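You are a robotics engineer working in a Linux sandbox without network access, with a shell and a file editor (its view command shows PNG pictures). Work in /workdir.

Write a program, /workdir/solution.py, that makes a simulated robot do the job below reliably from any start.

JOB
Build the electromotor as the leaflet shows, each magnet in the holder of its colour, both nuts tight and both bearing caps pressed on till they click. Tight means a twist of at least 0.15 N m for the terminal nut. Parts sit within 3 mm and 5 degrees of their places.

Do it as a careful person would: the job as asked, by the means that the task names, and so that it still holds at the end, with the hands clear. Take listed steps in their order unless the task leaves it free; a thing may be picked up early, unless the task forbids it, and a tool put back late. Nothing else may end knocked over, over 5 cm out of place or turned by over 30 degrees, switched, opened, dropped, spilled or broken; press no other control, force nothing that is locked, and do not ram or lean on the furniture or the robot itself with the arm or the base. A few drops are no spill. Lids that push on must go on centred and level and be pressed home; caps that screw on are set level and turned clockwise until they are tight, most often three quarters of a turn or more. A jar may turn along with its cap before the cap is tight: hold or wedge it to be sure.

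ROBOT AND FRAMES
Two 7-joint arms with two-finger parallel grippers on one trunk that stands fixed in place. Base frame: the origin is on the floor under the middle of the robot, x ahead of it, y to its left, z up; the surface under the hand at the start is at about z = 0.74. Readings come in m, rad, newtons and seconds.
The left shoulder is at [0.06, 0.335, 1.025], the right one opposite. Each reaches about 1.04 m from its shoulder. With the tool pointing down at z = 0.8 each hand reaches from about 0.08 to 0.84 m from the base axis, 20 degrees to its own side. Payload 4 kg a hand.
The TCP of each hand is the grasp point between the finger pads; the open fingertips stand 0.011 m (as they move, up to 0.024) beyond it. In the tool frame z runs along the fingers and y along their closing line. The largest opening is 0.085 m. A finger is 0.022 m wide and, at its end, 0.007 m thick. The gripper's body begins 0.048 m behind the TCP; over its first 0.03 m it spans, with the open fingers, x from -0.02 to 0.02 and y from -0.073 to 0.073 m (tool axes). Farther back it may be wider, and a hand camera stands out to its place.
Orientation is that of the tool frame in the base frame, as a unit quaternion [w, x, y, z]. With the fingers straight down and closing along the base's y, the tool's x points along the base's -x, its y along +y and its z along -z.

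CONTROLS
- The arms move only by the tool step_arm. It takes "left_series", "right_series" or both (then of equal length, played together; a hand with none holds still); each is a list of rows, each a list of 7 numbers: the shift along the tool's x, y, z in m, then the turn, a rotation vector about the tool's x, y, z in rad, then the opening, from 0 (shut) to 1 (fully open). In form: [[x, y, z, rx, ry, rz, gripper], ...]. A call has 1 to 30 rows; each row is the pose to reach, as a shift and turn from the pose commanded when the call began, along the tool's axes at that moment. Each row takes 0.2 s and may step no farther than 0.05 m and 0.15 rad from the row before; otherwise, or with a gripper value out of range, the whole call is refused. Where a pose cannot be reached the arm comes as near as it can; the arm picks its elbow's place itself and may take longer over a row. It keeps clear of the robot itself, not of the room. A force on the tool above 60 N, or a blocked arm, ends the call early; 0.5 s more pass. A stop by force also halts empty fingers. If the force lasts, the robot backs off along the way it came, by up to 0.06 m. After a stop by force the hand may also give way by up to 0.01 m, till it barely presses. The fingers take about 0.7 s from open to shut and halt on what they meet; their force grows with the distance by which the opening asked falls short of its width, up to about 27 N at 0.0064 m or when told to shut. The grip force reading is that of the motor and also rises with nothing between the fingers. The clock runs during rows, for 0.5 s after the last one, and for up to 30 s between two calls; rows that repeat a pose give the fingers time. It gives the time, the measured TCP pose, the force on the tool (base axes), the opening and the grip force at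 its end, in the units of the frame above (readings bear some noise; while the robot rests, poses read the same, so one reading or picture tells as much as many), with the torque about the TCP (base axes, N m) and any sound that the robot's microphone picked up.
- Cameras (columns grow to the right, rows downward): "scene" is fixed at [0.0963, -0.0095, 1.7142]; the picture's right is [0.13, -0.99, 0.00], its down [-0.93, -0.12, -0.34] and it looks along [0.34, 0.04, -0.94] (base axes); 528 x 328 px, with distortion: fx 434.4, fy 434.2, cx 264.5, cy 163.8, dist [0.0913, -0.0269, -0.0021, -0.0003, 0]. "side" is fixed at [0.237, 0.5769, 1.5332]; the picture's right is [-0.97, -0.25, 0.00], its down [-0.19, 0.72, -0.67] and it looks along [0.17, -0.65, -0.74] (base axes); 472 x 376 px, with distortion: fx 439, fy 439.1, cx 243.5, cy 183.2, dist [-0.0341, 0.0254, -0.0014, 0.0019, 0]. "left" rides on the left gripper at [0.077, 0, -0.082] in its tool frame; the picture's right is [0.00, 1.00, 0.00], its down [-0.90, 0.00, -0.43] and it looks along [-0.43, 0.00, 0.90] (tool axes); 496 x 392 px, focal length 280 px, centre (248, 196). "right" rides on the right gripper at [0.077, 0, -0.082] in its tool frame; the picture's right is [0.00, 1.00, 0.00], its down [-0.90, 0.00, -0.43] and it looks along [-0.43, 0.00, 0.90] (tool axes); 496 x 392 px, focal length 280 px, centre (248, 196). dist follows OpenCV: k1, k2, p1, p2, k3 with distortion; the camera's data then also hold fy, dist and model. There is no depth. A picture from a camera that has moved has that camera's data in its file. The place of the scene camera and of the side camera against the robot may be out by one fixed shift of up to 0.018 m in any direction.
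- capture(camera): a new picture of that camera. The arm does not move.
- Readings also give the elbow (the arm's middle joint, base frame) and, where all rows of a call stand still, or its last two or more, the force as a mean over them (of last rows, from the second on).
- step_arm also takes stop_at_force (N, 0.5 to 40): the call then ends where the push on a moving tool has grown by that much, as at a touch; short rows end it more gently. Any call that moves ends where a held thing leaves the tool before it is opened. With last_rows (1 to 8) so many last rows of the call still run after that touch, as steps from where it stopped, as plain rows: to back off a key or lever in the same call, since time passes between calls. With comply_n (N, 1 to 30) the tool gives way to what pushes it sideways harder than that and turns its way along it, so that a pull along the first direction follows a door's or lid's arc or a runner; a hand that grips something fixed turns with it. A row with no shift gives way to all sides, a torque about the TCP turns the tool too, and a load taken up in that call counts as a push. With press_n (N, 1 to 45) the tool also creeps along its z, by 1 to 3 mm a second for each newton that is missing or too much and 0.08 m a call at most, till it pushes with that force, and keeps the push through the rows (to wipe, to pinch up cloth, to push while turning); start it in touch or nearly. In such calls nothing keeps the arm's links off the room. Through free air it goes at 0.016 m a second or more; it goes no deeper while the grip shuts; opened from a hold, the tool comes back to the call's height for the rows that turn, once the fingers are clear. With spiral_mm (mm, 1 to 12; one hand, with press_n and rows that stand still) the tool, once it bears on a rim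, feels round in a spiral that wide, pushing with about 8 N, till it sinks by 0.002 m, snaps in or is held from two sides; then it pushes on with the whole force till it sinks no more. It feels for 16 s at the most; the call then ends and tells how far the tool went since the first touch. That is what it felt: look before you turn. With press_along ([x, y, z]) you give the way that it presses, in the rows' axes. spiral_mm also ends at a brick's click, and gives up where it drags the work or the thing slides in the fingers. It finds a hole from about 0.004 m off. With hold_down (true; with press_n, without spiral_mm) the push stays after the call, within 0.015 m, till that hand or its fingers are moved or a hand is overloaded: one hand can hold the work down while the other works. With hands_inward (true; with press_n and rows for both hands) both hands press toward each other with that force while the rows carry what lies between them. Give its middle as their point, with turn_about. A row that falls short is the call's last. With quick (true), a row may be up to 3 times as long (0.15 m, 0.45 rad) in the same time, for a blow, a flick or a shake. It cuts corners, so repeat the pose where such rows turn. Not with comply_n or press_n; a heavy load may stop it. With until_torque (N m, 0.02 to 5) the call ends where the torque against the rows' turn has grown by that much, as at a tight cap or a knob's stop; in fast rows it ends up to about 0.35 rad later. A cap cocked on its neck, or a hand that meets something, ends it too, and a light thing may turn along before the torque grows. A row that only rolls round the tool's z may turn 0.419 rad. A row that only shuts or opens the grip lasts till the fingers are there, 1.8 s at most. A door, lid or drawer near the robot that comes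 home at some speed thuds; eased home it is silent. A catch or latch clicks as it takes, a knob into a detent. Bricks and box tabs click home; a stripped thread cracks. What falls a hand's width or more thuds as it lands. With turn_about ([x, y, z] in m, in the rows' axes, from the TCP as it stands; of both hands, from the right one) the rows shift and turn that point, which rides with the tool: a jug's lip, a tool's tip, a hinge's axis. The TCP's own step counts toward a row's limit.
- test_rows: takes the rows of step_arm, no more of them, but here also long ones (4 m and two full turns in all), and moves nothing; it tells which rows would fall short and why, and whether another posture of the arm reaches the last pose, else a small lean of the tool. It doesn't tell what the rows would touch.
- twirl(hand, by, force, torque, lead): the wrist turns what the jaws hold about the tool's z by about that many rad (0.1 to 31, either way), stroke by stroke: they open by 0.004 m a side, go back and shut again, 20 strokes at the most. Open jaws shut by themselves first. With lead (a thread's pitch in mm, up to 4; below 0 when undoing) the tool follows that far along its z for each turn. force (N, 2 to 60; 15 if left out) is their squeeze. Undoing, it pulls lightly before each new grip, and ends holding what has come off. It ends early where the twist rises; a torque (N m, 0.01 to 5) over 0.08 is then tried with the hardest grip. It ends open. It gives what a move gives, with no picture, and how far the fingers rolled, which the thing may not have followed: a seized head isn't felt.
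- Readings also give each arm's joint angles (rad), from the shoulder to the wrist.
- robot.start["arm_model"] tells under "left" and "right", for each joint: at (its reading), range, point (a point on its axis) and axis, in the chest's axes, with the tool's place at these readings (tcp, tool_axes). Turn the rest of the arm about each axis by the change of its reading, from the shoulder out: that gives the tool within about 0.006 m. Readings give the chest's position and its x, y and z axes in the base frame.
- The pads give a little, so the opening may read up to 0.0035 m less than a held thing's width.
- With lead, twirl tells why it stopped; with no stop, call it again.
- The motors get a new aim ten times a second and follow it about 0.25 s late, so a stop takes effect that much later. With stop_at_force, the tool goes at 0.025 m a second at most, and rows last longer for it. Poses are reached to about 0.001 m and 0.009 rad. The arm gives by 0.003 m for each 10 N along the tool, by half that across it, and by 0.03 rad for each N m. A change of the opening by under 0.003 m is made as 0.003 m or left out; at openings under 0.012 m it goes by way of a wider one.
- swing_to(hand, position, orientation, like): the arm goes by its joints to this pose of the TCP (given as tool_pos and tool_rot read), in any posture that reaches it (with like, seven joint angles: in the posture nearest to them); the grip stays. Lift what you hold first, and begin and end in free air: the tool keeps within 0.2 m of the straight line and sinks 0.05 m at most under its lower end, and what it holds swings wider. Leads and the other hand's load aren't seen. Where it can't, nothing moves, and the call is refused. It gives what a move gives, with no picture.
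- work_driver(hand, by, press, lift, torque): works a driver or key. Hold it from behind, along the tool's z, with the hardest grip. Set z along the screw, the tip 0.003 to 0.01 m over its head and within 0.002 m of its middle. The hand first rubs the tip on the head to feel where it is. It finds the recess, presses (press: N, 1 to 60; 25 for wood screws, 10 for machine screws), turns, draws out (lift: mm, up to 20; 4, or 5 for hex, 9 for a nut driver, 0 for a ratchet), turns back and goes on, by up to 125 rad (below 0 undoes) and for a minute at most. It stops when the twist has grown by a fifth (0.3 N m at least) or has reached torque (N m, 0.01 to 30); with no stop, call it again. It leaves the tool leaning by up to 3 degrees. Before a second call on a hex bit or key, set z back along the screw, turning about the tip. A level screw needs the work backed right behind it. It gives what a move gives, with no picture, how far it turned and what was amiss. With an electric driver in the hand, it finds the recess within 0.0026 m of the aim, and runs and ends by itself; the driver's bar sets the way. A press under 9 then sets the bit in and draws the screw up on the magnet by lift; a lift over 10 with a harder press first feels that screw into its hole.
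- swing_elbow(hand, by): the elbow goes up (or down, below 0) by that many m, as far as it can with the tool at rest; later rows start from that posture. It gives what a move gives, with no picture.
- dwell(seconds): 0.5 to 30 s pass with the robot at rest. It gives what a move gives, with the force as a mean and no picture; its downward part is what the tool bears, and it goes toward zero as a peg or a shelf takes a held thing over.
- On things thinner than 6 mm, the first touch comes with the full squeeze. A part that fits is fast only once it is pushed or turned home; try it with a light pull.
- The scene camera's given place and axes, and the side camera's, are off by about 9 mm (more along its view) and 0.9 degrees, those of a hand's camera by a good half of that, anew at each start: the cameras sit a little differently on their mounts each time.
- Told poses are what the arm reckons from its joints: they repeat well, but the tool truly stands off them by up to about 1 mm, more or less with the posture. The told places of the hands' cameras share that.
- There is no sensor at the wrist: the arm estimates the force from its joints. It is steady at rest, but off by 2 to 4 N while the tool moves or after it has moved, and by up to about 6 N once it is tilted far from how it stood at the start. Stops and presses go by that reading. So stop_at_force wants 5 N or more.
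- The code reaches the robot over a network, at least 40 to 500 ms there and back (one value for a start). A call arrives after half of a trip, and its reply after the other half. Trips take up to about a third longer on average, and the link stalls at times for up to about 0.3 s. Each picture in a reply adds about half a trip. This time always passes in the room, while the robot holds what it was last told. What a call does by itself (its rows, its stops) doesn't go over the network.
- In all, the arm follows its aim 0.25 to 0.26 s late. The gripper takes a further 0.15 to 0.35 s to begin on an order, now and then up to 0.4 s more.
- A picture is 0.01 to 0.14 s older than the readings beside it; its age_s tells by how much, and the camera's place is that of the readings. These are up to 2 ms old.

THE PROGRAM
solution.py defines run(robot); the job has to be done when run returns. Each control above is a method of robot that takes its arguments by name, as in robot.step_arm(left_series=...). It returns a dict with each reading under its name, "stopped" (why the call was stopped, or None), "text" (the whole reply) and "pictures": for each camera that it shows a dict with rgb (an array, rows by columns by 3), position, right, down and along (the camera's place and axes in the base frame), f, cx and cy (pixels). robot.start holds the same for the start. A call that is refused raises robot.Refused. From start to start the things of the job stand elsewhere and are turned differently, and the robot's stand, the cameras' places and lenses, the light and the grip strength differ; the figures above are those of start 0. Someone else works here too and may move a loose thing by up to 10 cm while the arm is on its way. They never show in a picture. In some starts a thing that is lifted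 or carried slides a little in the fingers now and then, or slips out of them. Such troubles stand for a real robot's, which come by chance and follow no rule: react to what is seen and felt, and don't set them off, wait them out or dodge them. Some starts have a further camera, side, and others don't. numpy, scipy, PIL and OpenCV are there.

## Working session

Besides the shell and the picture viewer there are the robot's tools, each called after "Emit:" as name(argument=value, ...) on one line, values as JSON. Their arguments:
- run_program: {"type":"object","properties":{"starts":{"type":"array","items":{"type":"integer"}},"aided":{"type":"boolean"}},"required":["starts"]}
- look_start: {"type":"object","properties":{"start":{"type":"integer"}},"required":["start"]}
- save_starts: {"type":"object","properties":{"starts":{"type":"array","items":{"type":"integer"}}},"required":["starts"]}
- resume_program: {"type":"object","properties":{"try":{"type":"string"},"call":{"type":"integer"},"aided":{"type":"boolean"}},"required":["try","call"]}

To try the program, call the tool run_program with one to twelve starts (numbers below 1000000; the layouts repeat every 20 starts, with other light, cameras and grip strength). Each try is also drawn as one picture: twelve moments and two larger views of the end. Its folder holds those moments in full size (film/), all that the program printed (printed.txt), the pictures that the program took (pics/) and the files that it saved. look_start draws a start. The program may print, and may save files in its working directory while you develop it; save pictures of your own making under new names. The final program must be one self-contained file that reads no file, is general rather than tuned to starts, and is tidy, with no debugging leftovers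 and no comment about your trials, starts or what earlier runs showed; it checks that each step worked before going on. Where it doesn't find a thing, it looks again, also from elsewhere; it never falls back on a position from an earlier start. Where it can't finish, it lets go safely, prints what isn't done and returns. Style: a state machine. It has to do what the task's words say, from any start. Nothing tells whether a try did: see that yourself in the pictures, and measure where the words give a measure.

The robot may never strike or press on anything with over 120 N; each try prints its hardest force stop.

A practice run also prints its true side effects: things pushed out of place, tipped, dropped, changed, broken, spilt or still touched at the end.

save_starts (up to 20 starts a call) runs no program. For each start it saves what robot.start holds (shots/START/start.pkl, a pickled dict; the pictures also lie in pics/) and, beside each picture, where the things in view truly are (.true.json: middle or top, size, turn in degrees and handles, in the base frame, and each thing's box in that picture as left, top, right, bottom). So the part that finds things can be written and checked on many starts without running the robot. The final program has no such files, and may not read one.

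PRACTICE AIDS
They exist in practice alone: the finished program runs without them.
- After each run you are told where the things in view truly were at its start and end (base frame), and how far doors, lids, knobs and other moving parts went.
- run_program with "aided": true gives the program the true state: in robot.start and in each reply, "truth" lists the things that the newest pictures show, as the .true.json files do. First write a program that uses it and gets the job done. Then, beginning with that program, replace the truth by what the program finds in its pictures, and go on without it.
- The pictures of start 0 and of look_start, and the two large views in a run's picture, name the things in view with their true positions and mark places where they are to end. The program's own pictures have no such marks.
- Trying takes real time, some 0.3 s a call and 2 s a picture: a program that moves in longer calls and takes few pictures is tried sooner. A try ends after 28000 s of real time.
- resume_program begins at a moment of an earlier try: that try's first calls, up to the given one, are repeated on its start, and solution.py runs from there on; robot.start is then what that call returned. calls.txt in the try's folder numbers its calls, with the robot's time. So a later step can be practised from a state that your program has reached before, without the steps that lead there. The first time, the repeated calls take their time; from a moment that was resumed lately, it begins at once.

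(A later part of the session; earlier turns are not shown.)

Emit:
run_program(starts=[200,201,202,203,204,205,206,207,208,209])

```text
start 200: the program ran to its end; ended at 669 s after 288 calls; force stops 0; side effects: none; picture: runs/036_start200/film.png
truly, at the start (base frame, m): bearing post middle [0.34, 0.27, 0.789], turned -90.0 degrees; bearing post middle [0.34, 0.205, 0.789], turned -90.0 degrees; wound armature middle [0.51, -0.173, 0.787], turned 0.0 degrees; red magnet block middle [0.49, 0.275, 0.785], turned -90.0 degrees; blue magnet block middle [0.49, 0.2, 0.785], turned -90.0 degrees; brush holder middle [0.394, -0.115, 0.79], turned -90.0 degrees; brush holder middle [0.394, -0.17, 0.79], turned -90.0 degrees; bearing cap middle [0.41, 0.27, 0.772], turned -90.0 degrees; bearing cap middle [0.41, 0.205, 0.772], turned -90.0 degrees; terminal nut middle [0.33, -0.23, 0.772], turned -90.0 degrees; terminal nut middle [0.395, -0.23, 0.772], turned -90.0 degrees; motor base middle [0.42, 0.035, 0.786], turned -90.0 degrees; electromotor leaflet middle [0.727, -0.065, 0.873], turned -97.0 degrees; electromotor board middle [0.425, 0.025, 0.765], turned -90.0 degrees
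truly, at the end (base frame, m): bearing post middle [0.42, 0.089, 0.805], turned -90.0 degrees; bearing post middle [0.42, -0.024, 0.805], turned -90.0 degrees; wound armature middle [0.421, 0.037, 0.819], turned 0.0 degrees; red magnet block middle [0.394, 0.044, 0.815], turned -90.0 degrees; blue magnet block middle [0.446, 0.045, 0.815], turned -90.0 degrees; brush holder middle [0.39, -0.003, 0.806], turned -91.0 degrees; brush holder middle [0.45, -0.004, 0.806], turned 90.0 degrees; bearing cap middle [0.42, 0.089, 0.832], turned -90.0 degrees; bearing cap middle [0.42, -0.024, 0.832], turned -90.0 degrees; terminal nut middle [0.464, -0.003, 0.8], turned -179.0 degrees; terminal nut middle [0.376, -0.004, 0.8], turned -96.0 degrees; motor base middle [0.42, 0.034, 0.786], turned -90.0 degrees; electromotor board middle [0.425, 0.025, 0.765], turned -90.0 degrees; electromotor leaflet middle [0.727, -0.065, 0.873], turned -97.0 degrees

start 201: the program ran to its end; ended at 777 s after 368 calls; force stops 0; side effects: none; picture: runs/036_start201/film.png
truly, at the start (base frame, m): bearing post middle [0.39, 0.17, 0.789], turned -90.0 degrees; bearing post middle [0.39, 0.105, 0.789], turned -90.0 degrees; wound armature middle [0.56, -0.273, 0.787], turned 0.0 degrees; red magnet block middle [0.54, 0.175, 0.785], turned -90.0 degrees; blue magnet block middle [0.54, 0.1, 0.785], turned -90.0 degrees; brush holder middle [0.444, -0.215, 0.79], turned -90.0 degrees; brush holder middle [0.444, -0.27, 0.79], turned -90.0 degrees; bearing cap middle [0.46, 0.17, 0.772], turned -90.0 degrees; bearing cap middle [0.46, 0.105, 0.772], turned -90.0 degrees; terminal nut middle [0.38, -0.33, 0.772], turned -90.0 degrees; terminal nut middle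 [0.445, -0.33, 0.772], turned -90.0 degrees; motor base middle [0.47, -0.065, 0.786], turned -90.0 degrees; electromotor board middle [0.475, -0.075, 0.765], turned -90.0 degrees; electromotor leaflet middle [0.793, -0.076, 0.873], turned -105.0 degrees
truly, at the end (base frame, m): bearing post middle [0.471, -0.01, 0.805], turned -90.0 degrees; bearing post middle [0.47, -0.123, 0.805], turned -90.0 degrees; wound armature middle [0.471, -0.064, 0.819], turned 0.0 degrees; red magnet block middle [0.445, -0.055, 0.815], turned -90.0 degrees; blue magnet block middle [0.496, -0.056, 0.815], turned -90.0 degrees; brush holder middle [0.44, -0.104, 0.806], turned -90.0 degrees; brush holder middle [0.5, -0.103, 0.806], turned 90.0 degrees; bearing cap middle [0.471, -0.01, 0.832], turned -91.0 degrees; bearing cap middle [0.47, -0.123, 0.832], turned -90.0 degrees; terminal nut middle [0.514, -0.103, 0.8], turned 105.0 degrees; terminal nut middle [0.426, -0.103, 0.8], turned -95.0 degrees; motor base middle [0.47, -0.065, 0.786], turned -90.0 degrees; electromotor board middle [0.475, -0.075, 0.765], turned -90.0 degrees; electromotor leaflet middle [0.793, -0.076, 0.873], turned -105.0 degrees
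trouble: the right arm was stopped: stopped in row 13 (right hand): the held thing left the tool; the commanded pose is now the measured one
trouble: the right arm was stopped: stopped in row 9 (right hand): the held thing left the tool; the commanded pose is now the measured one
trouble: the left arm was stopped: stopped in row 4 (left hand): the held thing left the tool; the commanded pose is now the measured one

start 202: the program ran to its end; ended at 708 s after 288 calls; force stops 0; side effects: none; picture: runs/036_start202/film.png
truly, at the start (base frame, m): bearing post middle [0.39, 0.22, 0.789], turned -90.0 degrees; bearing post middle [0.39, 0.155, 0.789], turned -90.0 degrees; wound armature middle [0.56, -0.223, 0.787], turned 0.0 degrees; red magnet block middle [0.54, 0.225, 0.785], turned -90.0 degrees; blue magnet block middle [0.54, 0.15, 0.785], turned -90.0 degrees; brush holder middle [0.444, -0.165, 0.79], turned -90.0 degrees; brush holder middle [0.444, -0.22, 0.79], turned -90.0 degrees; bearing cap middle [0.46, 0.22, 0.772], turned -90.0 degrees; bearing cap middle [0.46, 0.155, 0.772], turned -90.0 degrees; terminal nut middle [0.38, -0.28, 0.772], turned -90.0 degrees; terminal nut middle [0.445, -0.28, 0.772], turned -90.0 degrees; motor base middle [0.47, -0.015, 0.786], turned -90.0 degrees; electromotor board middle [0.475, -0.025, 0.765], turned -90.0 degrees; electromotor leaflet middle [0.785, 0.06, 0.873], turned -100.0 degrees
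truly, at the end (base frame, m): bearing post middle [0.47, 0.04, 0.805], turned -90.0 degrees; bearing post middle [0.471, -0.073, 0.805], turned -90.0 degrees; wound armature middle [0.471, -0.014, 0.819], turned 0.0 degrees; red magnet block middle [0.444, -0.006, 0.815], turned -89.0 degrees; blue magnet block middle [0.496, -0.005, 0.815], turned -90.0 degrees; brush holder middle [0.441, -0.054, 0.806], turned -90.0 degrees; brush holder middle [0.501, -0.053, 0.806], turned 90.0 degrees; bearing cap middle [0.47, 0.04, 0.832], turned -90.0 degrees; bearing cap middle [0.471, -0.073, 0.832], turned -90.0 degrees; terminal nut middle [0.514, -0.053, 0.8], turned -146.0 degrees; terminal nut middle [0.426, -0.053, 0.8], turned -104.0 degrees; motor base middle [0.47, -0.015, 0.786], turned -90.0 degrees; electromotor board middle [0.475, -0.025, 0.765], turned -90.0 degrees; electromotor leaflet middle [0.785, 0.06, 0.873], turned -100.0 degrees

start 203: the program ran to its end; ended at 688 s after 289 calls; force stops 0; side effects: none; picture: runs/036_start203/film.png
truly, at the start (base frame, m): bearing post middle [0.34, 0.27, 0.789], turned -90.0 degrees; bearing post middle [0.34, 0.205, 0.789], turned -90.0 degrees; wound armature middle [0.51, -0.173, 0.787], turned 0.0 degrees; red magnet block middle [0.49, 0.275, 0.785], turned -90.0 degrees; blue magnet block middle [0.49, 0.2, 0.785], turned -90.0 degrees; brush holder middle [0.394, -0.115, 0.79], turned -90.0 degrees; brush holder middle [0.394, -0.17, 0.79], turned -90.0 degrees; bearing cap middle [0.41, 0.27, 0.772], turned -90.0 degrees; bearing cap middle [0.41, 0.205, 0.772], turned -90.0 degrees; terminal nut middle [0.33, -0.23, 0.772], turned -90.0 degrees; terminal nut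 middle [0.395, -0.23, 0.772], turned -90.0 degrees; electromotor leaflet middle [0.732, 0.142, 0.873], turned -101.0 degrees; motor base middle [0.42, 0.035, 0.786], turned -90.0 degrees; electromotor board middle [0.425, 0.025, 0.765], turned -90.0 degrees
truly, at the end (base frame, m): bearing post middle [0.42, 0.089, 0.805], turned -90.0 degrees; bearing post middle [0.42, -0.024, 0.805], turned -90.0 degrees; wound armature middle [0.421, 0.037, 0.819], turned 0.0 degrees; red magnet block middle [0.394, 0.044, 0.815], turned -90.0 degrees; blue magnet block middle [0.446, 0.044, 0.815], turned -90.0 degrees; brush holder middle [0.39, -0.004, 0.806], turned -89.0 degrees; brush holder middle [0.451, -0.004, 0.806], turned 90.0 degrees; bearing cap middle [0.42, 0.089, 0.832], turned -90.0 degrees; bearing cap middle [0.42, -0.024, 0.832], turned -90.0 degrees; terminal nut middle [0.464, -0.003, 0.8], turned 169.0 degrees; terminal nut middle [0.376, -0.003, 0.8], turned -118.0 degrees; motor base middle [0.42, 0.035, 0.786], turned -90.0 degrees; electromotor board middle [0.425, 0.025, 0.765], turned -90.0 degrees; electromotor leaflet middle [0.732, 0.142, 0.873], turned -101.0 degrees

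start 204: the program ran to its end; ended at 650 s after 286 calls; force stops 0; side effects: none; picture: runs/036_start204/film.png
truly, at the start (base frame, m): bearing post middle [0.44, 0.32, 0.789], turned -90.0 degrees; bearing post middle [0.44, 0.255, 0.789], turned -90.0 degrees; wound armature middle [0.61, -0.123, 0.787], turned 0.0 degrees; red magnet block middle [0.59, 0.325, 0.785], turned -90.0 degrees; blue magnet block middle [0.59, 0.25, 0.785], turned -90.0 degrees; brush holder middle [0.494, -0.065, 0.79], turned -90.0 degrees; brush holder middle [0.494, -0.12, 0.79], turned -90.0 degrees; bearing cap middle [0.51, 0.32, 0.772], turned -90.0 degrees; bearing cap middle [0.51, 0.255, 0.772], turned -90.0 degrees; terminal nut middle [0.43, -0.18, 0.772], turned -90.0 degrees; terminal nut middle [0.495, -0.18, 0.772], turned -90.0 degrees; motor base middle [0.52, 0.085, 0.786], turned -90.0 degrees; electromotor board middle [0.525, 0.075, 0.765], turned -90.0 degrees
truly, at the end (base frame, m): bearing post middle [0.52, 0.141, 0.805], turned -90.0 degrees; bearing post middle [0.52, 0.027, 0.805], turned -90.0 degrees; wound armature middle [0.521, 0.087, 0.819], turned 0.0 degrees; red magnet block middle [0.494, 0.095, 0.815], turned -90.0 degrees; blue magnet block middle [0.546, 0.096, 0.815], turned -90.0 degrees; brush holder middle [0.49, 0.048, 0.806], turned -90.0 degrees; brush holder middle [0.551, 0.048, 0.806], turned 91.0 degrees; bearing cap middle [0.52, 0.141, 0.832], turned -90.0 degrees; bearing cap middle [0.52, 0.027, 0.832], turned -90.0 degrees; terminal nut middle [0.564, 0.047, 0.8], turned -157.0 degrees; terminal nut middle [0.476, 0.047, 0.8], turned -118.0 degrees; motor base middle [0.52, 0.085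, 0.786], turned -90.0 degrees; electromotor board middle [0.525, 0.075, 0.765], turned -90.0 degrees; electromotor leaflet middle [0.812, 0.033, 0.873], turned -87.0 degrees

start 205: the program ran to its end; ended at 610 s after 288 calls; force stops 0; side effects: none; picture: runs/036_start205/film.png
truly, at the start (base frame, m): bearing post middle [0.34, 0.22, 0.789], turned -90.0 degrees; bearing post middle [0.34, 0.155, 0.789], turned -90.0 degrees; wound armature middle [0.51, -0.223, 0.787], turned 0.0 degrees; red magnet block middle [0.49, 0.225, 0.785], turned -90.0 degrees; blue magnet block middle [0.49, 0.15, 0.785], turned -90.0 degrees; brush holder middle [0.394, -0.165, 0.79], turned -90.0 degrees; brush holder middle [0.394, -0.22, 0.79], turned -90.0 degrees; bearing cap middle [0.41, 0.22, 0.772], turned -90.0 degrees; bearing cap middle [0.41, 0.155, 0.772], turned -90.0 degrees; terminal nut middle [0.33, -0.28, 0.772], turned -90.0 degrees; terminal nut middle [0.395, -0.28, 0.772], turned -90.0 degrees; motor base middle [0.42, -0.015, 0.786], turned -90.0 degrees; electromotor board middle [0.425, -0.025, 0.765], turned -90.0 degrees; electromotor leaflet middle [0.704, 0.101, 0.873], turned -93.0 degrees
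truly, at the end (base frame, m): bearing post middle [0.421, 0.04, 0.805], turned -90.0 degrees; bearing post middle [0.42, -0.073, 0.805], turned -90.0 degrees; wound armature middle [0.421, -0.013, 0.819], turned 0.0 degrees; red magnet block middle [0.394, -0.005, 0.815], turned -91.0 degrees; blue magnet block middle [0.446, -0.005, 0.815], turned -91.0 degrees; brush holder middle [0.39, -0.053, 0.806], turned -91.0 degrees; brush holder middle [0.451, -0.053, 0.806], turned 90.0 degrees; bearing cap middle [0.421, 0.04, 0.832], turned -90.0 degrees; bearing cap middle [0.42, -0.073, 0.832], turned -90.0 degrees; terminal nut middle [0.464, -0.053, 0.8], turned -155.0 degrees; terminal nut middle [0.376, -0.053, 0.8], turned -85.0 degrees; electromotor leaflet middle [0.704, 0.101, 0.873], turned -93.0 degrees; motor base middle [0.42, -0.015, 0.786], turned -90.0 degrees; electromotor board middle [0.425, -0.025, 0.765], turned -90.0 degrees

start 206: the program ran to its end; ended at 711 s after 294 calls; force stops 0; side effects: none; picture: runs/036_start206/film.png
truly, at the start (base frame, m): bearing post middle [0.34, 0.27, 0.789], turned -90.0 degrees; bearing post middle [0.34, 0.205, 0.789], turned -90.0 degrees; wound armature middle [0.51, -0.173, 0.787], turned 0.0 degrees; red magnet block middle [0.49, 0.275, 0.785], turned -90.0 degrees; blue magnet block middle [0.49, 0.2, 0.785], turned -90.0 degrees; brush holder middle [0.394, -0.115, 0.79], turned -90.0 degrees; brush holder middle [0.394, -0.17, 0.79], turned -90.0 degrees; bearing cap middle [0.41, 0.27, 0.772], turned -90.0 degrees; bearing cap middle [0.41, 0.205, 0.772], turned -90.0 degrees; terminal nut middle [0.33, -0.23, 0.772], turned -90.0 degrees; terminal nut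 middle [0.395, -0.23, 0.772], turned -90.0 degrees; motor base middle [0.42, 0.035, 0.786], turned -90.0 degrees; electromotor board middle [0.425, 0.025, 0.765], turned -90.0 degrees; electromotor leaflet middle [0.7, 0.084, 0.873], turned -91.0 degrees
truly, at the end (base frame, m): bearing post middle [0.42, 0.09, 0.805], turned -90.0 degrees; bearing post middle [0.421, -0.023, 0.805], turned -90.0 degrees; wound armature middle [0.421, 0.036, 0.819], turned 0.0 degrees; red magnet block middle [0.394, 0.045, 0.815], turned -89.0 degrees; blue magnet block middle [0.446, 0.045, 0.815], turned -90.0 degrees; brush holder middle [0.39, -0.004, 0.806], turned -90.0 degrees; brush holder middle [0.451, -0.003, 0.806], turned 91.0 degrees; bearing cap middle [0.42, 0.09, 0.832], turned -90.0 degrees; bearing cap middle [0.421, -0.023, 0.832], turned -90.0 degrees; terminal nut middle [0.464, -0.003, 0.8], turned -161.0 degrees; terminal nut middle [0.376, -0.003, 0.8], turned -101.0 degrees; motor base middle [0.42, 0.035, 0.786], turned -90.0 degrees; electromotor board middle [0.425, 0.025, 0.765], turned -90.0 degrees; electromotor leaflet middle [0.7, 0.084, 0.873], turned -91.0 degrees

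start 207: the program ran to its end; ended at 618 s after 293 calls; force stops 0; side effects: none; picture: runs/036_start207/film.png
truly, at the start (base frame, m): bearing post middle [0.39, 0.22, 0.789], turned -90.0 degrees; bearing post middle [0.39, 0.155, 0.789], turned -90.0 degrees; wound armature middle [0.56, -0.223, 0.787], turned 0.0 degrees; red magnet block middle [0.54, 0.225, 0.785], turned -90.0 degrees; blue magnet block middle [0.54, 0.15, 0.785], turned -90.0 degrees; brush holder middle [0.444, -0.165, 0.79], turned -90.0 degrees; brush holder middle [0.444, -0.22, 0.79], turned -90.0 degrees; bearing cap middle [0.46, 0.22, 0.772], turned -90.0 degrees; bearing cap middle [0.46, 0.155, 0.772], turned -90.0 degrees; terminal nut middle [0.38, -0.28, 0.772], turned -90.0 degrees; terminal nut middle [0.445, -0.28, 0.772], turned -90.0 degrees; motor base middle [0.47, -0.015, 0.786], turned -90.0 degrees; electromotor board middle [0.475, -0.025, 0.765], turned -90.0 degrees
truly, at the end (base frame, m): bearing post middle [0.47, 0.04, 0.805], turned -89.0 degrees; bearing post middle [0.471, -0.073, 0.805], turned -90.0 degrees; wound armature middle [0.471, -0.013, 0.819], turned 0.0 degrees; red magnet block middle [0.445, -0.005, 0.815], turned -90.0 degrees; blue magnet block middle [0.496, -0.005, 0.815], turned -90.0 degrees; brush holder middle [0.441, -0.053, 0.806], turned -91.0 degrees; brush holder middle [0.501, -0.053, 0.806], turned 91.0 degrees; bearing cap middle [0.47, 0.04, 0.832], turned -89.0 degrees; bearing cap middle [0.471, -0.073, 0.832], turned -90.0 degrees; terminal nut middle [0.515, -0.053, 0.8], turned -146.0 degrees; terminal nut middle [0.427, -0.053, 0.8], turned -87.0 degrees; motor base middle [0.47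, -0.015, 0.786], turned -90.0 degrees; electromotor board middle [0.475, -0.025, 0.765], turned -90.0 degrees; electromotor leaflet middle [0.793, 0.054, 0.873], turned -79.0 degrees

start 208: the program ran to its end; ended at 642 s after 287 calls; force stops 0; side effects: none; picture: runs/036_start208/film.png
truly, at the start (base frame, m): bearing post middle [0.34, 0.27, 0.789], turned -90.0 degrees; bearing post middle [0.34, 0.205, 0.789], turned -90.0 degrees; wound armature middle [0.51, -0.173, 0.787], turned 0.0 degrees; red magnet block middle [0.49, 0.275, 0.785], turned -90.0 degrees; blue magnet block middle [0.49, 0.2, 0.785], turned -90.0 degrees; brush holder middle [0.394, -0.115, 0.79], turned -90.0 degrees; brush holder middle [0.394, -0.17, 0.79], turned -90.0 degrees; bearing cap middle [0.41, 0.27, 0.772], turned -90.0 degrees; bearing cap middle [0.41, 0.205, 0.772], turned -90.0 degrees; terminal nut middle [0.33, -0.23, 0.772], turned -90.0 degrees; terminal nut middle [0.395, -0.23, 0.772], turned -90.0 degrees; electromotor leaflet middle [0.739, -0.034, 0.873], turned -90.0 degrees; motor base middle [0.42, 0.035, 0.786], turned -90.0 degrees; electromotor board middle [0.425, 0.025, 0.765], turned -90.0 degrees
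truly, at the end (base frame, m): bearing post middle [0.42, 0.09, 0.805], turned -89.0 degrees; bearing post middle [0.42, -0.023, 0.805], turned -90.0 degrees; wound armature middle [0.42, 0.036, 0.819], turned 0.0 degrees; red magnet block middle [0.394, 0.044, 0.815], turned -90.0 degrees; blue magnet block middle [0.446, 0.045, 0.815], turned -90.0 degrees; brush holder middle [0.39, -0.003, 0.806], turned -91.0 degrees; brush holder middle [0.451, -0.003, 0.806], turned 90.0 degrees; bearing cap middle [0.42, 0.09, 0.832], turned -89.0 degrees; bearing cap middle [0.42, -0.023, 0.832], turned -90.0 degrees; terminal nut middle [0.464, -0.003, 0.8], turned -179.0 degrees; terminal nut middle [0.376, -0.003, 0.8], turned -120.0 degrees; motor base middle [0.42, 0.035, 0.786], turned -90.0 degrees; electromotor board middle [0.425, 0.025, 0.765], turned -90.0 degrees; electromotor leaflet middle [0.739, -0.034, 0.873], turned -90.0 degrees

start 209: the program ran to its end; ended at 615 s after 289 calls; force stops 0; side effects: none; picture: runs/036_start209/film.png
truly, at the start (base frame, m): bearing post middle [0.39, 0.27, 0.789], turned -90.0 degrees; bearing post middle [0.39, 0.205, 0.789], turned -90.0 degrees; wound armature middle [0.56, -0.173, 0.787], turned 0.0 degrees; red magnet block middle [0.54, 0.275, 0.785], turned -90.0 degrees; blue magnet block middle [0.54, 0.2, 0.785], turned -90.0 degrees; brush holder middle [0.444, -0.115, 0.79], turned -90.0 degrees; brush holder middle [0.444, -0.17, 0.79], turned -90.0 degrees; bearing cap middle [0.46, 0.27, 0.772], turned -90.0 degrees; bearing cap middle [0.46, 0.205, 0.772], turned -90.0 degrees; terminal nut middle [0.38, -0.23, 0.772], turned -90.0 degrees; terminal nut middle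 [0.445, -0.23, 0.772], turned -90.0 degrees; motor base middle [0.47, 0.035, 0.786], turned -90.0 degrees; electromotor board middle [0.475, 0.025, 0.765], turned -90.0 degrees; electromotor leaflet middle [0.764, 0.112, 0.873], turned -90.0 degrees
truly, at the end (base frame, m): bearing post middle [0.471, 0.09, 0.805], turned -90.0 degrees; bearing post middle [0.47, -0.023, 0.805], turned -90.0 degrees; wound armature middle [0.471, 0.037, 0.819], turned 0.0 degrees; red magnet block middle [0.445, 0.045, 0.815], turned -90.0 degrees; blue magnet block middle [0.497, 0.045, 0.815], turned -90.0 degrees; brush holder middle [0.44, -0.003, 0.806], turned -90.0 degrees; brush holder middle [0.501, -0.003, 0.806], turned 91.0 degrees; bearing cap middle [0.471, 0.09, 0.832], turned -90.0 degrees; bearing cap middle [0.47, -0.023, 0.832], turned -90.0 degrees; terminal nut middle [0.514, -0.003, 0.8], turned -158.0 degrees; terminal nut middle [0.426, -0.003, 0.8], turned -96.0 degrees; motor base middle [0.47, 0.035, 0.786], turned -90.0 degrees; electromotor board middle [0.475, 0.025, 0.765], turned -90.0 degrees; electromotor leaflet middle [0.764, 0.112, 0.873], turned -90.0 degrees
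```

View /workdir/runs/036_start201/film.png

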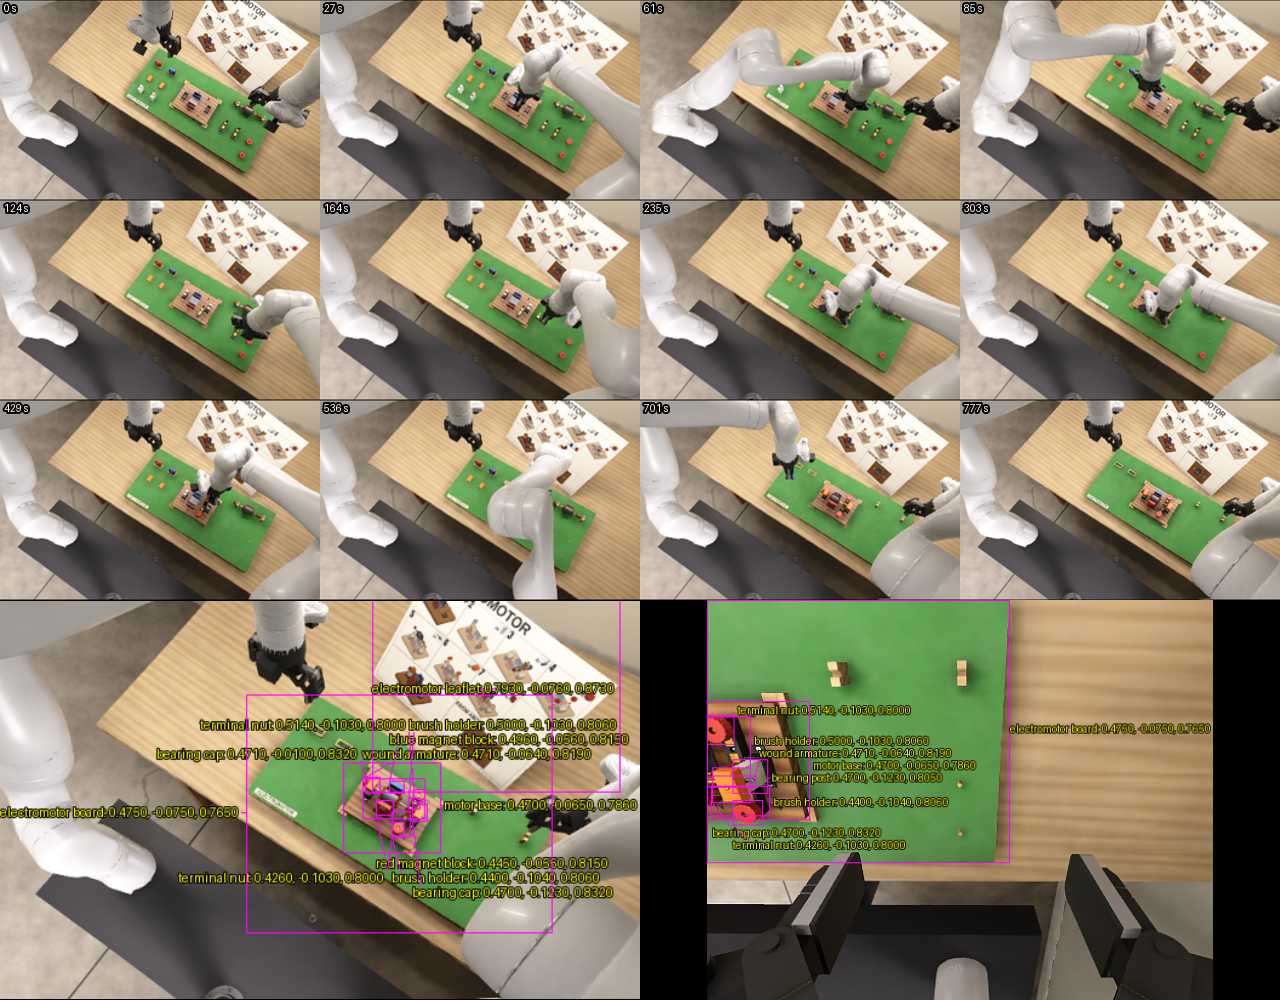

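```bash
cd /workdir; ls runs/036_start201; head -30 runs/036_start201/calls.txt; for d in runs/036_*; do echo $d $(grep -c twirl $d/calls.txt) $(grep -c swing $d/calls.txt); done; df -h . | tail -1
```

```text
calls.txt
film
film.png
pics
printed.txt
solution.py
1 0.1 s capture
2 2.6 s capture
3 9.2 s step_arm
4 11.1 s step_arm
5 15.5 s step_arm
6 17.3 s step_arm
7 18.9 s step_arm
8 21.7 s step_arm
9 21.8 s capture
10 23.4 s step_arm
11 23.5 s capture
12 26.8 s step_arm
13 26.9 s capture
14 28.3 s step_arm
15 28.4 s capture
16 31.8 s step_arm
17 31.9 s capture
18 36.1 s step_arm
19 36.1 s capture
20 37.6 s step_arm
21 37.7 s capture
22 40.9 s step_arm
23 41.0 s capture
24 42.7 s step_arm
25 42.8 s capture
26 46.2 s step_arm
27 46.3 s capture
28 49.4 s step_arm
29 49.4 s capture
30 51.2 s step_arm
runs/036_start200 2 0
runs/036_start201 2 0
runs/036_start202 2 0
runs/036_start203 2 0
runs/036_start204 2 0
runs/036_start205 2 0
runs/036_start206 2 0
runs/036_start207 2 0
runs/036_start208 2 0
runs/036_start209 2 2
/dev/vda        252G   11G   71G  13% /
```

```bash
cd /workdir && cat p4_see.py p4_turn.py
```

```text
# ---------------------------------------------------------------- finding things

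BOARD_GREEN = np.array([92.0, 150.0, 82.0])


@functools.lru_cache(maxsize=4)
def tints_of(picture):
    """Masks of the picture's colours, balanced on the green of the board."""
    r, g, b = np.moveaxis(picture.smooth + 8, 2, 0)
    board = picture.smooth[(g > 1.2 * r) & (g > 1.2 * b)]
    gains = BOARD_GREEN / np.median(board, 0) if len(board) > 2000 else 1.0
    r, g, b = np.moveaxis(picture.smooth * gains + 8, 2, 0)
    u, v = np.log(r / g), np.log(g / b)
    tints = {"green": (v - u > 0.52) & (u < -0.17) & (v > 0.15) & (v < 0.85) & (g > 45),
             "blue": (u + v < -0.25) & (v < 0.05),
             "red": (u > 0.48) & (v < 0.5 * u)}
    rest = ~(tints["green"] | tints["blue"] | tints["red"])
    tints["gold"] = rest & (v > 0.42) & (u + v > 0.5)
    tints["black"] = rest & ~tints["gold"] & (np.where(u + v < 0.25, 135, 75) > g)
    tints["white"] = rest & (u + v < 0.22) & (g > 95)
    tints["wood"] = rest & ~(tints["gold"] | tints["black"] | tints["white"])
    tints["woodlike"] = rest & (u + v > 0.25) & (u + v < 1.15) & (r > 50)
    tints["dark"] = rest & (g < 75)
    tints["copper"] = rest & (u > 0.62)
    tints["ivory"] = tints["white"] & (u + v + g / 1000 > 0.21)
    return tints


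def grown(mask, pixels=1):
    return cv2.dilate(mask.astype(np.uint8), np.ones((2 * pixels + 1,) * 2, np.uint8)) > 0


def tinted(picture, shape):
    """Mask of a shape's colours, with their blurred rim."""
    tints = tints_of(picture)
    return grown(np.any([tints[tint] for tint in shape.tints], 0)) & ~tints["green"]


def traces(picture, shape, base, known):
    """Masks of what has a shape's colours and is none of the known things, and of where it might hide.

    Of the armature's many colours, only red and copper tell it from the base and the table. A post
    is a little warmer and brighter than the iron yoke.
    """
    known, tints = [*known, *((fitting, base) for fitting in FITTINGS)], tints_of(picture)

    def like(*names):
        alike = [thing for thing in known if thing[0].tints & set(names)]
        return grown(silhouette(picture, [*alike, *picture.fingers]), 2)

    plate, plate_face, board_face = (silhouette(picture, [(flat, base)]) for flat in (PLATE, PLATE_FACE, BOARD_FACE))
    wooden, covered = grown(plate | ~board_face, 2), silhouette(picture, known)
    shady = grown(plate & ~plate_face | ~board_face, 3) | grown(covered, 8) & ~wooden
    coloured = tinted(picture, shape)
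    core = np.any([tints[tint] for tint in shape.tints], 0) & ~(wooden & tints["woodlike"] | shady & tints["dark"])
    sure = grown(core & (wooden | ~grown(covered, 2))) & coloured & ~like(*shape.tints)
    if shape is ARMATURE.shape:
        sure = sure & ~wooden | tints["red"] & ~like("red") | tints["copper"] & ~like("gold")
    if shape is POST.shape:
        sure |= grown(~grown(~tints["ivory"])) & like("iron") & ~like("ivory")
    return sure, ~sure & (coloured | covered | silhouette(picture, picture.fingers))


def blobs(mask, least=25):
    """The connected patches of a mask with their holes filled, each as an array of pixels."""
    mask = cv2.morphologyEx(mask.astype(np.uint8), cv2.MORPH_CLOSE, np.ones((3, 3), np.uint8))
    count, labels, stats, _ = cv2.connectedComponentsWithStats(mask)
    return [np.argwhere(binary_fill_holes(labels[y:y + h, x:x + w] == k))[:, ::-1] + (x, y)
            for k, (x, y, w, h, area) in enumerate(stats) if k and area >= least]


def mask_of(picture, pixels):
    mask = np.zeros(picture.size[::-1], bool)
    mask[pixels[:, 1], pixels[:, 0]] = True
    return mask


def on_level(picture, pixels, z):
    """Where the rays through these pixels meet the height z."""
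    flat = (np.asarray(pixels) - picture.centre) / picture.f
    rays = np.concatenate([flat, np.ones_like(flat[..., :1])], -1) @ picture.camera[:3, :3].T
    return picture.camera[:3, 3] + rays * (z - picture.camera[2, 3]) / np.minimum(rays[..., 2:], -1e-3)


def silhouette(picture, things, corner=(0, 0), size=None):
    """Mask of where shapes at their places show, in the whole picture or in a window of it."""
    mask = np.zeros((picture.size if size is None else size)[::-1], np.uint8)
    for shape, place in things:
        seen = inv(picture.camera) @ place
        for corners in shape.corners:
            points = carry(seen, corners)
            if points[:, 2].max() > 0.01:
                pixels = np.clip(picture.project(points) - corner, -2000, 2000)
                cv2.fillConvexPoly(mask, cv2.convexHull(np.rint(16 * pixels).astype(np.int32)), 1, shift=4)
    return mask > 0


def sight_of(picture, shape, place, others=()):
    """Arguments of a Sight for a shape at a place in the base frame."""
    back = inv(picture.camera)
    return picture, shape, back @ place, [(s, back @ T) for s, T in [*picture.fingers, *others]]


def refine(pictures, shape, place, spread, others=(), reaches=(4, 3, 2, 1.5), slide=0, axes=None):
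    """A shape's place fitted to pictures, and the share of its edges that they confirm.

    `spread` is how far the place may be off: x, y, z in mm, then three turns in degrees. They
    count from the shape's middle, along the axes of the pose `axes` (of the base frame if None).
    """
    pivot = np.eye(4) if axes is None else axes.copy()
    pivot[:3, 3] = carry(place, shape.middle)
    rest = inv(pivot) @ place

    def scene(v):
        return [sight_of(picture, shape, pivot @ pose(*v) @ rest, others) for picture in pictures]

    v = fit(scene, np.multiply(spread, [MM] * 3 + [DEG] * 3), reaches, slide)
    sights = [Sight(*term) for term in scene(v)]
    support = np.average([s.support() for s in sights], weights=[len(s.points) + 1 for s in sights])
    return pivot @ pose(*v) @ rest, support


class Imprint:
    """The edges that a picture shows on a held part, pinned onto its shape so that they can be found again."""

    def __init__(self, picture, shape, place, others):
        slopes = picture.slopes()
        slopes = np.take_along_axis(slopes, np.linalg.norm(slopes, axis=3).argmax(2)[..., None, None], 2)[:, :, 0]
        ridges = cv2.Canny(*np.moveaxis(10 * slopes, 2, 0).astype(np.int16), 45, 60, L2gradient=True)
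        rows, columns = np.nonzero((ridges > 0) & grown(silhouette(picture, [(shape, place)])))
        normals = slopes[rows, columns] / np.linalg.norm(slopes[rows, columns], axis=1, keepdims=True)
        pixels = np.c_[columns, rows].astype(float)
        pixels += normals * picture.edges_near(pixels, normals, 1)[0][:, None]
        camera = inv(place) @ picture.camera
        eye, far = camera[:3, 3], carry(camera, np.c_[(pixels - picture.centre) / picture.f, np.ones(len(pixels))])
        reach = shape.meets(eye, far, 0)
        reach = np.where(reach < 1, reach, shape.meets(eye, far, 0.6 * MM))
        points, keep = eye + reach[:, None] * (far - eye), reach < 1
        for other, other_place in others:
            between = inv(other_place) @ place
            keep &= ~other.hides(carry(between, eye), carry(between, points), 1.5 * MM)
        self.points, self.middle = points[keep], shape.middle
        self.tangents = np.c_[-normals[:, 1], normals[:, 0], np.zeros(len(normals))][keep] @ camera[:3, :3].T
        self.heading = np.rint(np.arctan2(normals[keep, 1], normals[keep, 0]) / math.pi * 8).astype(int) % 8

    def outline(self, eye):
        return np.arange(len(self.points))

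    def find(self, picture, held, others):
        """The part's pose in the hand's frame, and its support; it may have slid and swung between the pads."""
        angles = np.arange(8) * math.pi / 8
        change = np.linalg.norm(picture.slopes() @ np.array([np.cos(angles), np.sin(angles)]), axis=2)
        worth = np.sqrt(np.minimum(change, 20))
        few = slice(None, None, len(self.points) // 250 + 1)
        sight = inv(picture.camera) @ picture.hand
        pivot = pose(*carry(held, self.middle))
        grid = itertools.product(np.arange(-14, 14.1, 0.25), np.arange(-9, 9.1, 1.5))
        shifts = np.array([(across + along, 0, across - along) for across, along in grid]) * MM
        guesses = []
        for swing in np.arange(-30, 31, 2) * DEG:
            swung = pivot @ pose(ry=swing) @ inv(pivot) @ held
            pixels = picture.project(carry(sight, carry(swung, self.points[few]) + shifts[:, None]))
            columns, rows = np.moveaxis(np.clip(np.rint(pixels), 0, picture.size - 1).astype(int), 2, 0)
            scores = worth[rows, columns, self.heading[few]].mean(1)
            guesses.append((scores.max(), pose(*shifts[scores.argmax()]) @ swung))
        guesses = [held] + [guess for _, guess in sorted(guesses, key=lambda guess: -guess[0])[:3]]
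        fits = [refine([picture], self, picture.hand @ guess, (3, 0.5, 3, 1, 3, 1), others, (2, 1.5, 1.5),
                       axes=picture.hand) for guess in guesses]
        place, support = max(fits, key=lambda found: found[1] + 0.03 * (found is fits[0]))
        return inv(picture.hand) @ place, support


def find_base(picture, board_z):
    """The motor base, known by its red and blue holders; None if it doesn't show."""
    rim = board_z + 38 * MM
    tints = tints_of(picture)
    reds, blues = ([on_level(picture, blob.mean(0), rim) for blob in blobs(tints[colour])]
                   for colour in ("red", "blue"))
    best, best_support = None, 0.5
    for red in reds:
        for blue in blues:
            across = blue - red
            if abs(np.linalg.norm(across) / MM - 2 * HOLDER_X) > 14:
                continue
            for turn in (0, -8, 8):
                guess = pose(*(red + blue) / 2, rz=math.atan2(across[1], across[0]) + turn * DEG)
                guess = guess @ at(0, -HOLDER_Y, -38)
                guess, _ = refine([picture], BASE, guess, (10, 10, 10, 0, 0, 5), reaches=(8, 6, 4), slide=10)
                place, support = refine([picture], BASE, guess, (5, 5, 5, 0, 0, 3))
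                if support > best_support:
                    best, best_support = place, support
    return best


def over_plate(base, point):
    return (abs(carry(inv(base), point)[:2] / MM) < np.divide(PLATE_SIZE, 2)).all()


def floor_under(base, point):
    """The height of the plate, the board or the table, whichever lies under a point."""
    x, y, _ = carry(inv(base), point) / MM
    over_board = abs(x - BOARD_MIDDLE[0]) < BOARD_SIZE[0] / 2 and abs(y - BOARD_MIDDLE[1]) < BOARD_SIZE[1] / 2
    level = PLATE_TOP if over_plate(base, point) else 0 if over_board else -BOARD_THICKNESS
    return carry(base, np.array([x, y, level]) * MM)[2]


class Part:
    """A part as it was seen; `score` tells how well the pictures bear it out, from 0 to 1."""

    def __init__(self, kind, place, score):
        self.kind, self.place, self.score = kind, place, score
        self.middle = carry(place, kind.shape.middle)
        self.upright = tilt_of(place) < 6 * DEG
        self.solid = kind.shape, place

    def overlaps(self, other):
        return apart(self.middle, other.middle) < 10 or clearance(*self.solid, [other.solid]) < -3


def without_doubles(parts):
    """Of parts that take up the same room, only the one that explains most stays."""
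    kept = []
    for part in sorted(parts, key=lambda part: -part.score * part.kind.shape.radius):
        if not any(part.overlaps(other) for other in kept):
            kept.append(part)
    return kept


def colouring(picture, shape, place):
    """The share of a shape's patch in a picture that has its colours."""
    area = silhouette(picture, [(shape, place)]) & ~silhouette(picture, picture.fingers)
    return np.count_nonzero(tinted(picture, shape) & area) / (np.count_nonzero(area) + 1)


def match_blob(picture, blob, kind, floor, others):
    """The part of a kind, lying at the height `floor`, that best explains a blob; or None."""
    shape, centre = kind.shape, blob.mean(0)
    corner = blob.min(0) - 12
    size = blob.max(0) + 12 - corner
    target = np.zeros(size[::-1], bool)
    target[tuple((blob - corner).T[::-1])] = True
    reach = picture.f * shape.radius / np.linalg.norm(on_level(picture, centre, floor) - picture.camera[:3, 3])
    if not 0.5 < np.linalg.norm(blob - centre, axis=1).max() / reach < 2.2:
        return None

    def overlap(place):
        mask = silhouette(picture, [(shape, place)], corner, size)
        return (mask & target).sum() / (mask | target).sum(), mask

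    guesses = []
    for rest, lying in enumerate(kind.rests):
        height = floor + carry(lying, shape.middle)[2]
        spot = on_level(picture, centre, height)
        for yaw in range(0, 360 if rest else kind.twin, 15):
            place = pose(*spot[:2], floor, rz=yaw * DEG) @ lying
            mask = overlap(place)[1]
            if mask.any():
                place = pose(*spot - on_level(picture, np.argwhere(mask).mean(0)[::-1] + corner, height)) @ place
                guesses.append((overlap(place)[0], rest, place))
    guesses.sort(key=lambda guess: -guess[0])
    upright = [guess for guess in guesses[4:] if guess[1] == 0][:2]
    best = None
    for share, rest, place in guesses[:4] + upright:
        if share > 0.4:
            place, support = refine([picture], shape, place, (3, 3, 0, 0, 0, 8), others, (3, 2, 1.5), int(reach / 8))
            coloured = min(colouring(picture, shape, place) / 0.8, 1)
            score = support * overlap(place)[0] * coloured * (0.85 if rest else 1)
            if score > (best.score if best else 0.3):
                best = Part(kind, place, score)
    return best


def patches(picture, kind, base, known):
    """Blobs in a kind's colours on or beside the board, each with the point on the floor behind it."""
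    tints = tints_of(picture)
    ground = tints["green"] | tints["woodlike"] & ~tints["dark"] | silhouette(picture, [(BOARD, base)])
    for blob in blobs(traces(picture, kind.shape, base, known)[0], 60):
        spot = on_level(picture, blob.mean(0), base[2, 3] + 10 * MM)
        x, y, _ = carry(inv(base), spot) / MM
        area = mask_of(picture, blob)
        around = grown(area, 5) & ~grown(area, 2)
        if picture.inside(blob, 1).all() and abs(x) < LEAFLET_X + 30 and abs(y) < 450 and ground[around].mean() > 0.5:
            yield blob, np.r_[spot[:2], floor_under(base, spot)]


def find_parts(picture, kinds, base, known):
    """The parts that show whole and lie on the level, apart from the known things."""
    found = []
    for kind in kinds:
        others = [thing for thing in known if thing[0] is not kind.stand]
        for blob, spot in patches(picture, kind, base, others):
            part = match_blob(picture, blob, kind, spot[2], [(BASE, base), *others])
            if part:
                found.append((part.score * len(blob), part, blob))
    parts = []
    for _, part, blob in sorted(found, key=first, reverse=True):
        if silhouette(picture, [other.solid for other in parts])[blob[:, 1], blob[:, 0]].mean() < 0.3:
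            parts.append(part)
    return parts


def find_clues(picture, kind, base, known):
    """Spots that may belong to a part of this kind however it lies, each with a weight of up to 1."""
    tints = tints_of(picture)
    telling = tints["red"] | tints["copper"] if kind is ARMATURE else tinted(picture, kind.shape)
    for blob, spot in patches(picture, kind, base, known):
        scale = np.linalg.norm(spot - picture.camera[:3, 3]) / picture.f
        area = telling[mask_of(picture, blob)].sum() * (scale / MM) ** 2
        if area > 30 and scale * np.linalg.norm(blob - blob.mean(0), axis=1).max() < 1.6 * kind.shape.radius:
            on_board = spot[2] > base[2, 3] - 10 * MM
            yield min(area / 300, 1) * (1 if on_board else 0.5), on_level(picture, blob.mean(0), spot[2] + 12 * MM)


def likeliest(clues, radius):
    """The weight and the middle of the weightiest group of clues."""
    groups = [[clue for clue in clues if np.linalg.norm(clue[1] - spot) < radius] for _, spot in clues]
    weights, spots = zip(*max(groups, key=lambda group: sum(map(first, group))))
    return sum(weights), np.average(spots, 0, weights)


def follow(picture, part, known):
    """A part fitted anew where it was last seen; None if it is no longer there."""
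    place, support = refine([picture], *part.solid, (3, 3, 0, 0, 0, 6), known, slide=4)
    if support > 0.45 and support + colouring(picture, part.kind.shape, place) > 1.25:
        return Part(part.kind, place, 0.9 * support * (1 if part.upright else 0.85))
    return None


class Outline:
    """The patch that a part makes in a picture, near a spot; places of the part can be rated by it."""

    def __init__(self, picture, shape, spot, base, known):
        seen = carry(inv(picture.camera), spot)
        centre, reach = picture.project(seen), picture.f * (shape.radius + 4 * MM) / np.linalg.norm(seen)
        sure, maybe = traces(picture, shape, base, known)
        pieces, patch = blobs(sure), np.zeros_like(sure)
        if pieces:
            centre = max(pieces, key=lambda blob: np.exp(-((blob - centre) ** 2).sum(1) / reach ** 2).sum()).mean(0)
        for blob in pieces:
            if np.median(np.linalg.norm(blob - centre, axis=1)) < 1.2 * reach:
                patch[blob[:, 1], blob[:, 0]] = True
        self.centre = np.argwhere(patch).mean(0)[::-1] if patch.any() else centre
        self.picture, self.shape, self.size = picture, shape, np.full(2, int(3.4 * reach))
        self.corner = np.rint(self.centre - self.size / 2)
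        self.patch, self.clear = (
            cv2.warpAffine(mask.astype(np.uint8), np.c_[np.eye(2), -self.corner], self.size.tolist()) > 0
            for mask in (patch & ~grown(~(patch | maybe)), ~(patch | sure | maybe)))

    def overlap(self, place):
        mask = silhouette(self.picture, [(self.shape, place)], self.corner, self.size)
        hit, spilt, whole = (np.count_nonzero(m) for m in (mask & self.patch, mask & self.clear, mask))
        return hit / (np.count_nonzero(self.patch) + spilt + 0.1 * (whole - hit - spilt) + 1)


def solve(pictures, kind, spot, base, known, hints):
    """A part that lies near a spot in any way at all, or as hinted, from pictures taken from several sides."""
    shape, chance = kind.shape, np.random.default_rng(0)
    outlines = [Outline(picture, shape, spot, base, known) for picture in pictures]
    eyes = [picture.camera[:3, 3] for picture in pictures]
    rays = [on_level(outline.picture, outline.centre, spot[2]) - eye for outline, eye in zip(outlines, eyes)]
    across = [np.eye(3) - np.outer(ray, ray) / (ray @ ray) for ray in rays]
    middle = np.linalg.solve(sum(across), sum(matrix @ eye for matrix, eye in zip(across, eyes)))
    pivot = pose(*shape.cloud.mean(0))

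    def rated(place):
        return np.mean([outline.overlap(place) for outline in outlines]), place

    def climbed(best, step, tries):
        for _ in range(tries):
            nudge = chance.normal(0, step, 6) * chance.integers(0, 2, 6) * ([MM] * 3 + [3 * DEG] * 3)
            best = max(best, rated(best[1] @ pivot @ pose(*nudge) @ inv(pivot)), key=first)
        return best

    crowd = [rated(pose(*chance.normal(middle, shape.radius / 8), *turn) @ inv(pivot))
             for turn in Rotation.random(1200, chance).as_rotvec()]
    for keep, step, tries in (50, 5, 30), (16, 3, 50), (3, 1.5, 60):
        crowd = [climbed(best, step, tries) for best in sorted(crowd, key=first, reverse=True)[:keep]]
    flips = [pivot @ pose(0, 0, 0, *turn) @ inv(pivot) for turn in math.pi * np.eye(4, 3)]
    guesses = [climbed(rated(place @ flip), 1.5, 40)[1] for _, place in crowd for flip in flips]
    solids, fits = [(BASE, base), *known], []
    for guess in [*hints, *guesses, *(levelled(guess, shape) for guess in guesses)]:
        place, support = refine(pictures, shape, guess, (3, 3, 3, 8, 8, 8), solids, (5, 4, 3, 2, 1.5))
        shown = sum(len(Sight(*sight_of(picture, shape, place, solids)).points) for picture in pictures)
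        sunk = -clearance(shape, place, [(BOARD, base), (PLATE, base)], -1.5) - 1.5
        score = support * math.sqrt(rated(place)[0]) * (sunk < 3)
        fits.append((score * math.sqrt(support * shown) / (1 + sunk / 4), score, place))
    _, score, place = max(fits, key=first)
    return Part(kind, settled(pictures, kind, place), score)


def levelled(place, shape):
    """A shape's place, turned about its middle till its steepest axis stands upright."""
    steepest = max([*place[:3, :3].T, *-place[:3, :3].T], key=lambda axis: axis[2])
    return righting(steepest, carry(place, shape.middle)) @ place


def settled(pictures, kind, place):
    """Of the poses that give a part the same outline, the one to work with."""
    if kind in (NUT, ARMATURE):
        axis = np.array([0, kind is ARMATURE, kind is NUT])
        spun = [place @ pose(0, 0, 0, *axis * angle * DEG) for angle in range(360)]
        place = max(spun, key=lambda T: T[2, 2] - abs(T[2, 0]))
    if kind in (RED_MAGNET, BLUE_MAGNET):
        def paleness(picture, T):
            seen = inv(picture.camera) @ T
            letter = LETTER * [np.sign(inv(seen)[0, 3]), 1, 1]
            return picture.colours(picture.project(carry(seen, letter)))[:, 1].mean()

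        place = max(place, place @ at(z=40) @ pose(rx=math.pi), key=lambda T: sum(paleness(p, T) for p in pictures))
    level = levelled(place, kind.shape)
    return level if np.linalg.norm(unpack(inv(level) @ place)[3:]) < (2 if kind is ARMATURE else 5) * DEG else place


def mount_from_base(pictures, base):
    """The camera's pose on the hand and the base's place, from views of the base from several sides."""
    mount = inv(pictures[0].hand) @ pictures[0].camera
    base = refine(pictures[1:2], BASE, base, (5, 5, 5, 0, 0, 3), reaches=(8, 6, 4, 3, 2), slide=10)[0]

    def scene(v):
        for picture in pictures:
            picture.camera = picture.hand @ mount @ pose(*v[:6])
        fingers = inv(mount @ pose(*v[:6])) @ pose(0, 0, 0, *v[12:])
        return [*(sight_of(picture, BASE, base @ pose(*v[6:12])) for picture in pictures),
                *((pictures[0], finger, fingers) for finger, _ in pictures[0].fingers)]

    v = fit(scene, [0.003] * 3 + [0.01] * 3 + [0.003] * 5 + [0.02] + [0.003] * 3, (6, 5, 4, 3, 2, 1.5))
    return mount @ pose(*v[:6]), base @ pose(*v[6:12])


# ---------------------------------------------------------------- grips for parts that have fallen over
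# A leaning hand takes the part and puts it down leaning the other way: that turns it by a quarter.

MOST_LEAN = 56 * DEG
SLACK = 9.0
# In mm: how much wider than the part the fingers open, how far they must overlap it, and their shifts along it.
ROOMY, TIGHT = (SLACK, 5, (-10, 0, 10)), (4, 2.8, range(-15, 16, 3))


def ways_down(kind, hold, width, gap=0.8):
    """How a part can be put down from a hold, the fingers `gap` mm over the top; upright and low have most merit."""
    ways = []
    for side in kind.sides:
        T = side @ hold
        if tilt_of(T) < MOST_LEAN and abs(T[2, 1]) < 0.2 and heights(hand_at(T, width)).min() > gap * MM:
            height = carry(side, kind.shape.middle)[2] / MM
            ways.append((12 * side[2, 2] - 2 * (tilt_of(T) / MOST_LEAN) ** 4 - height / 10, side))
    return sorted(ways, key=first, reverse=True)


def pinches(part, least_bite, asides):
    """Grips on a part's main body from all sides: their merit, the hand's pose on the part, and the width."""
    kind, body = part.kind, part.kind.shape.corners[0]
    middle = (body.min(0) + body.max(0)) / 2
    frames = [at(yaw=yaw) for yaw in range(0, 360, min(kind.twin, 90))]
    frames += [pose(rx=math.pi / 2), pose(rx=-math.pi / 2)]
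    for frame, lean, aside in itertools.product(frames, range(0, 360, 10), asides):
        turned = pose(*middle) @ frame @ pose(ry=lean * DEG) @ at(aside)
        tilt = tilt_of(part.place @ turned)
        if tilt > MOST_LEAN:
            continue
        half = carry(inv(turned), body)[:, 1].max() / MM
        x, y, z = carry(inv(turned), kind.shape.cloud).T / MM
        top = min(z[(abs(x) < 9) & (abs(y - face) < 1.2)].max(initial=-99) for face in (half, -half))
        for bite in np.arange(least_bite, min(top + 9, 30), 3):
            span = y[(abs(x) < 11) & (z > top - bite) & (z < top - bite + 38)]
            if np.ptp(span) < 2 * half + 5:
                width = round(np.ptp(span), 1)
                hold = turned @ at(0, (span.max() + span.min()) / 2, top - bite + tip_depth(width))
                for merit, _ in ways_down(kind, hold, width)[:1]:
                    yield merit + min(bite, 14) / 3 - 2 * (tilt / MOST_LEAN) ** 4 - abs(aside) / 10, hold, width


def backed_off(T, distance):
    """A pose of the hand, drawn back by so many mm as steeply as the part between its pads allows."""
    way = np.array([0, 0, 1]) - T[2, 1] * T[:3, 1]
    return pose(*way / np.linalg.norm(way) * distance * MM) @ T
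```

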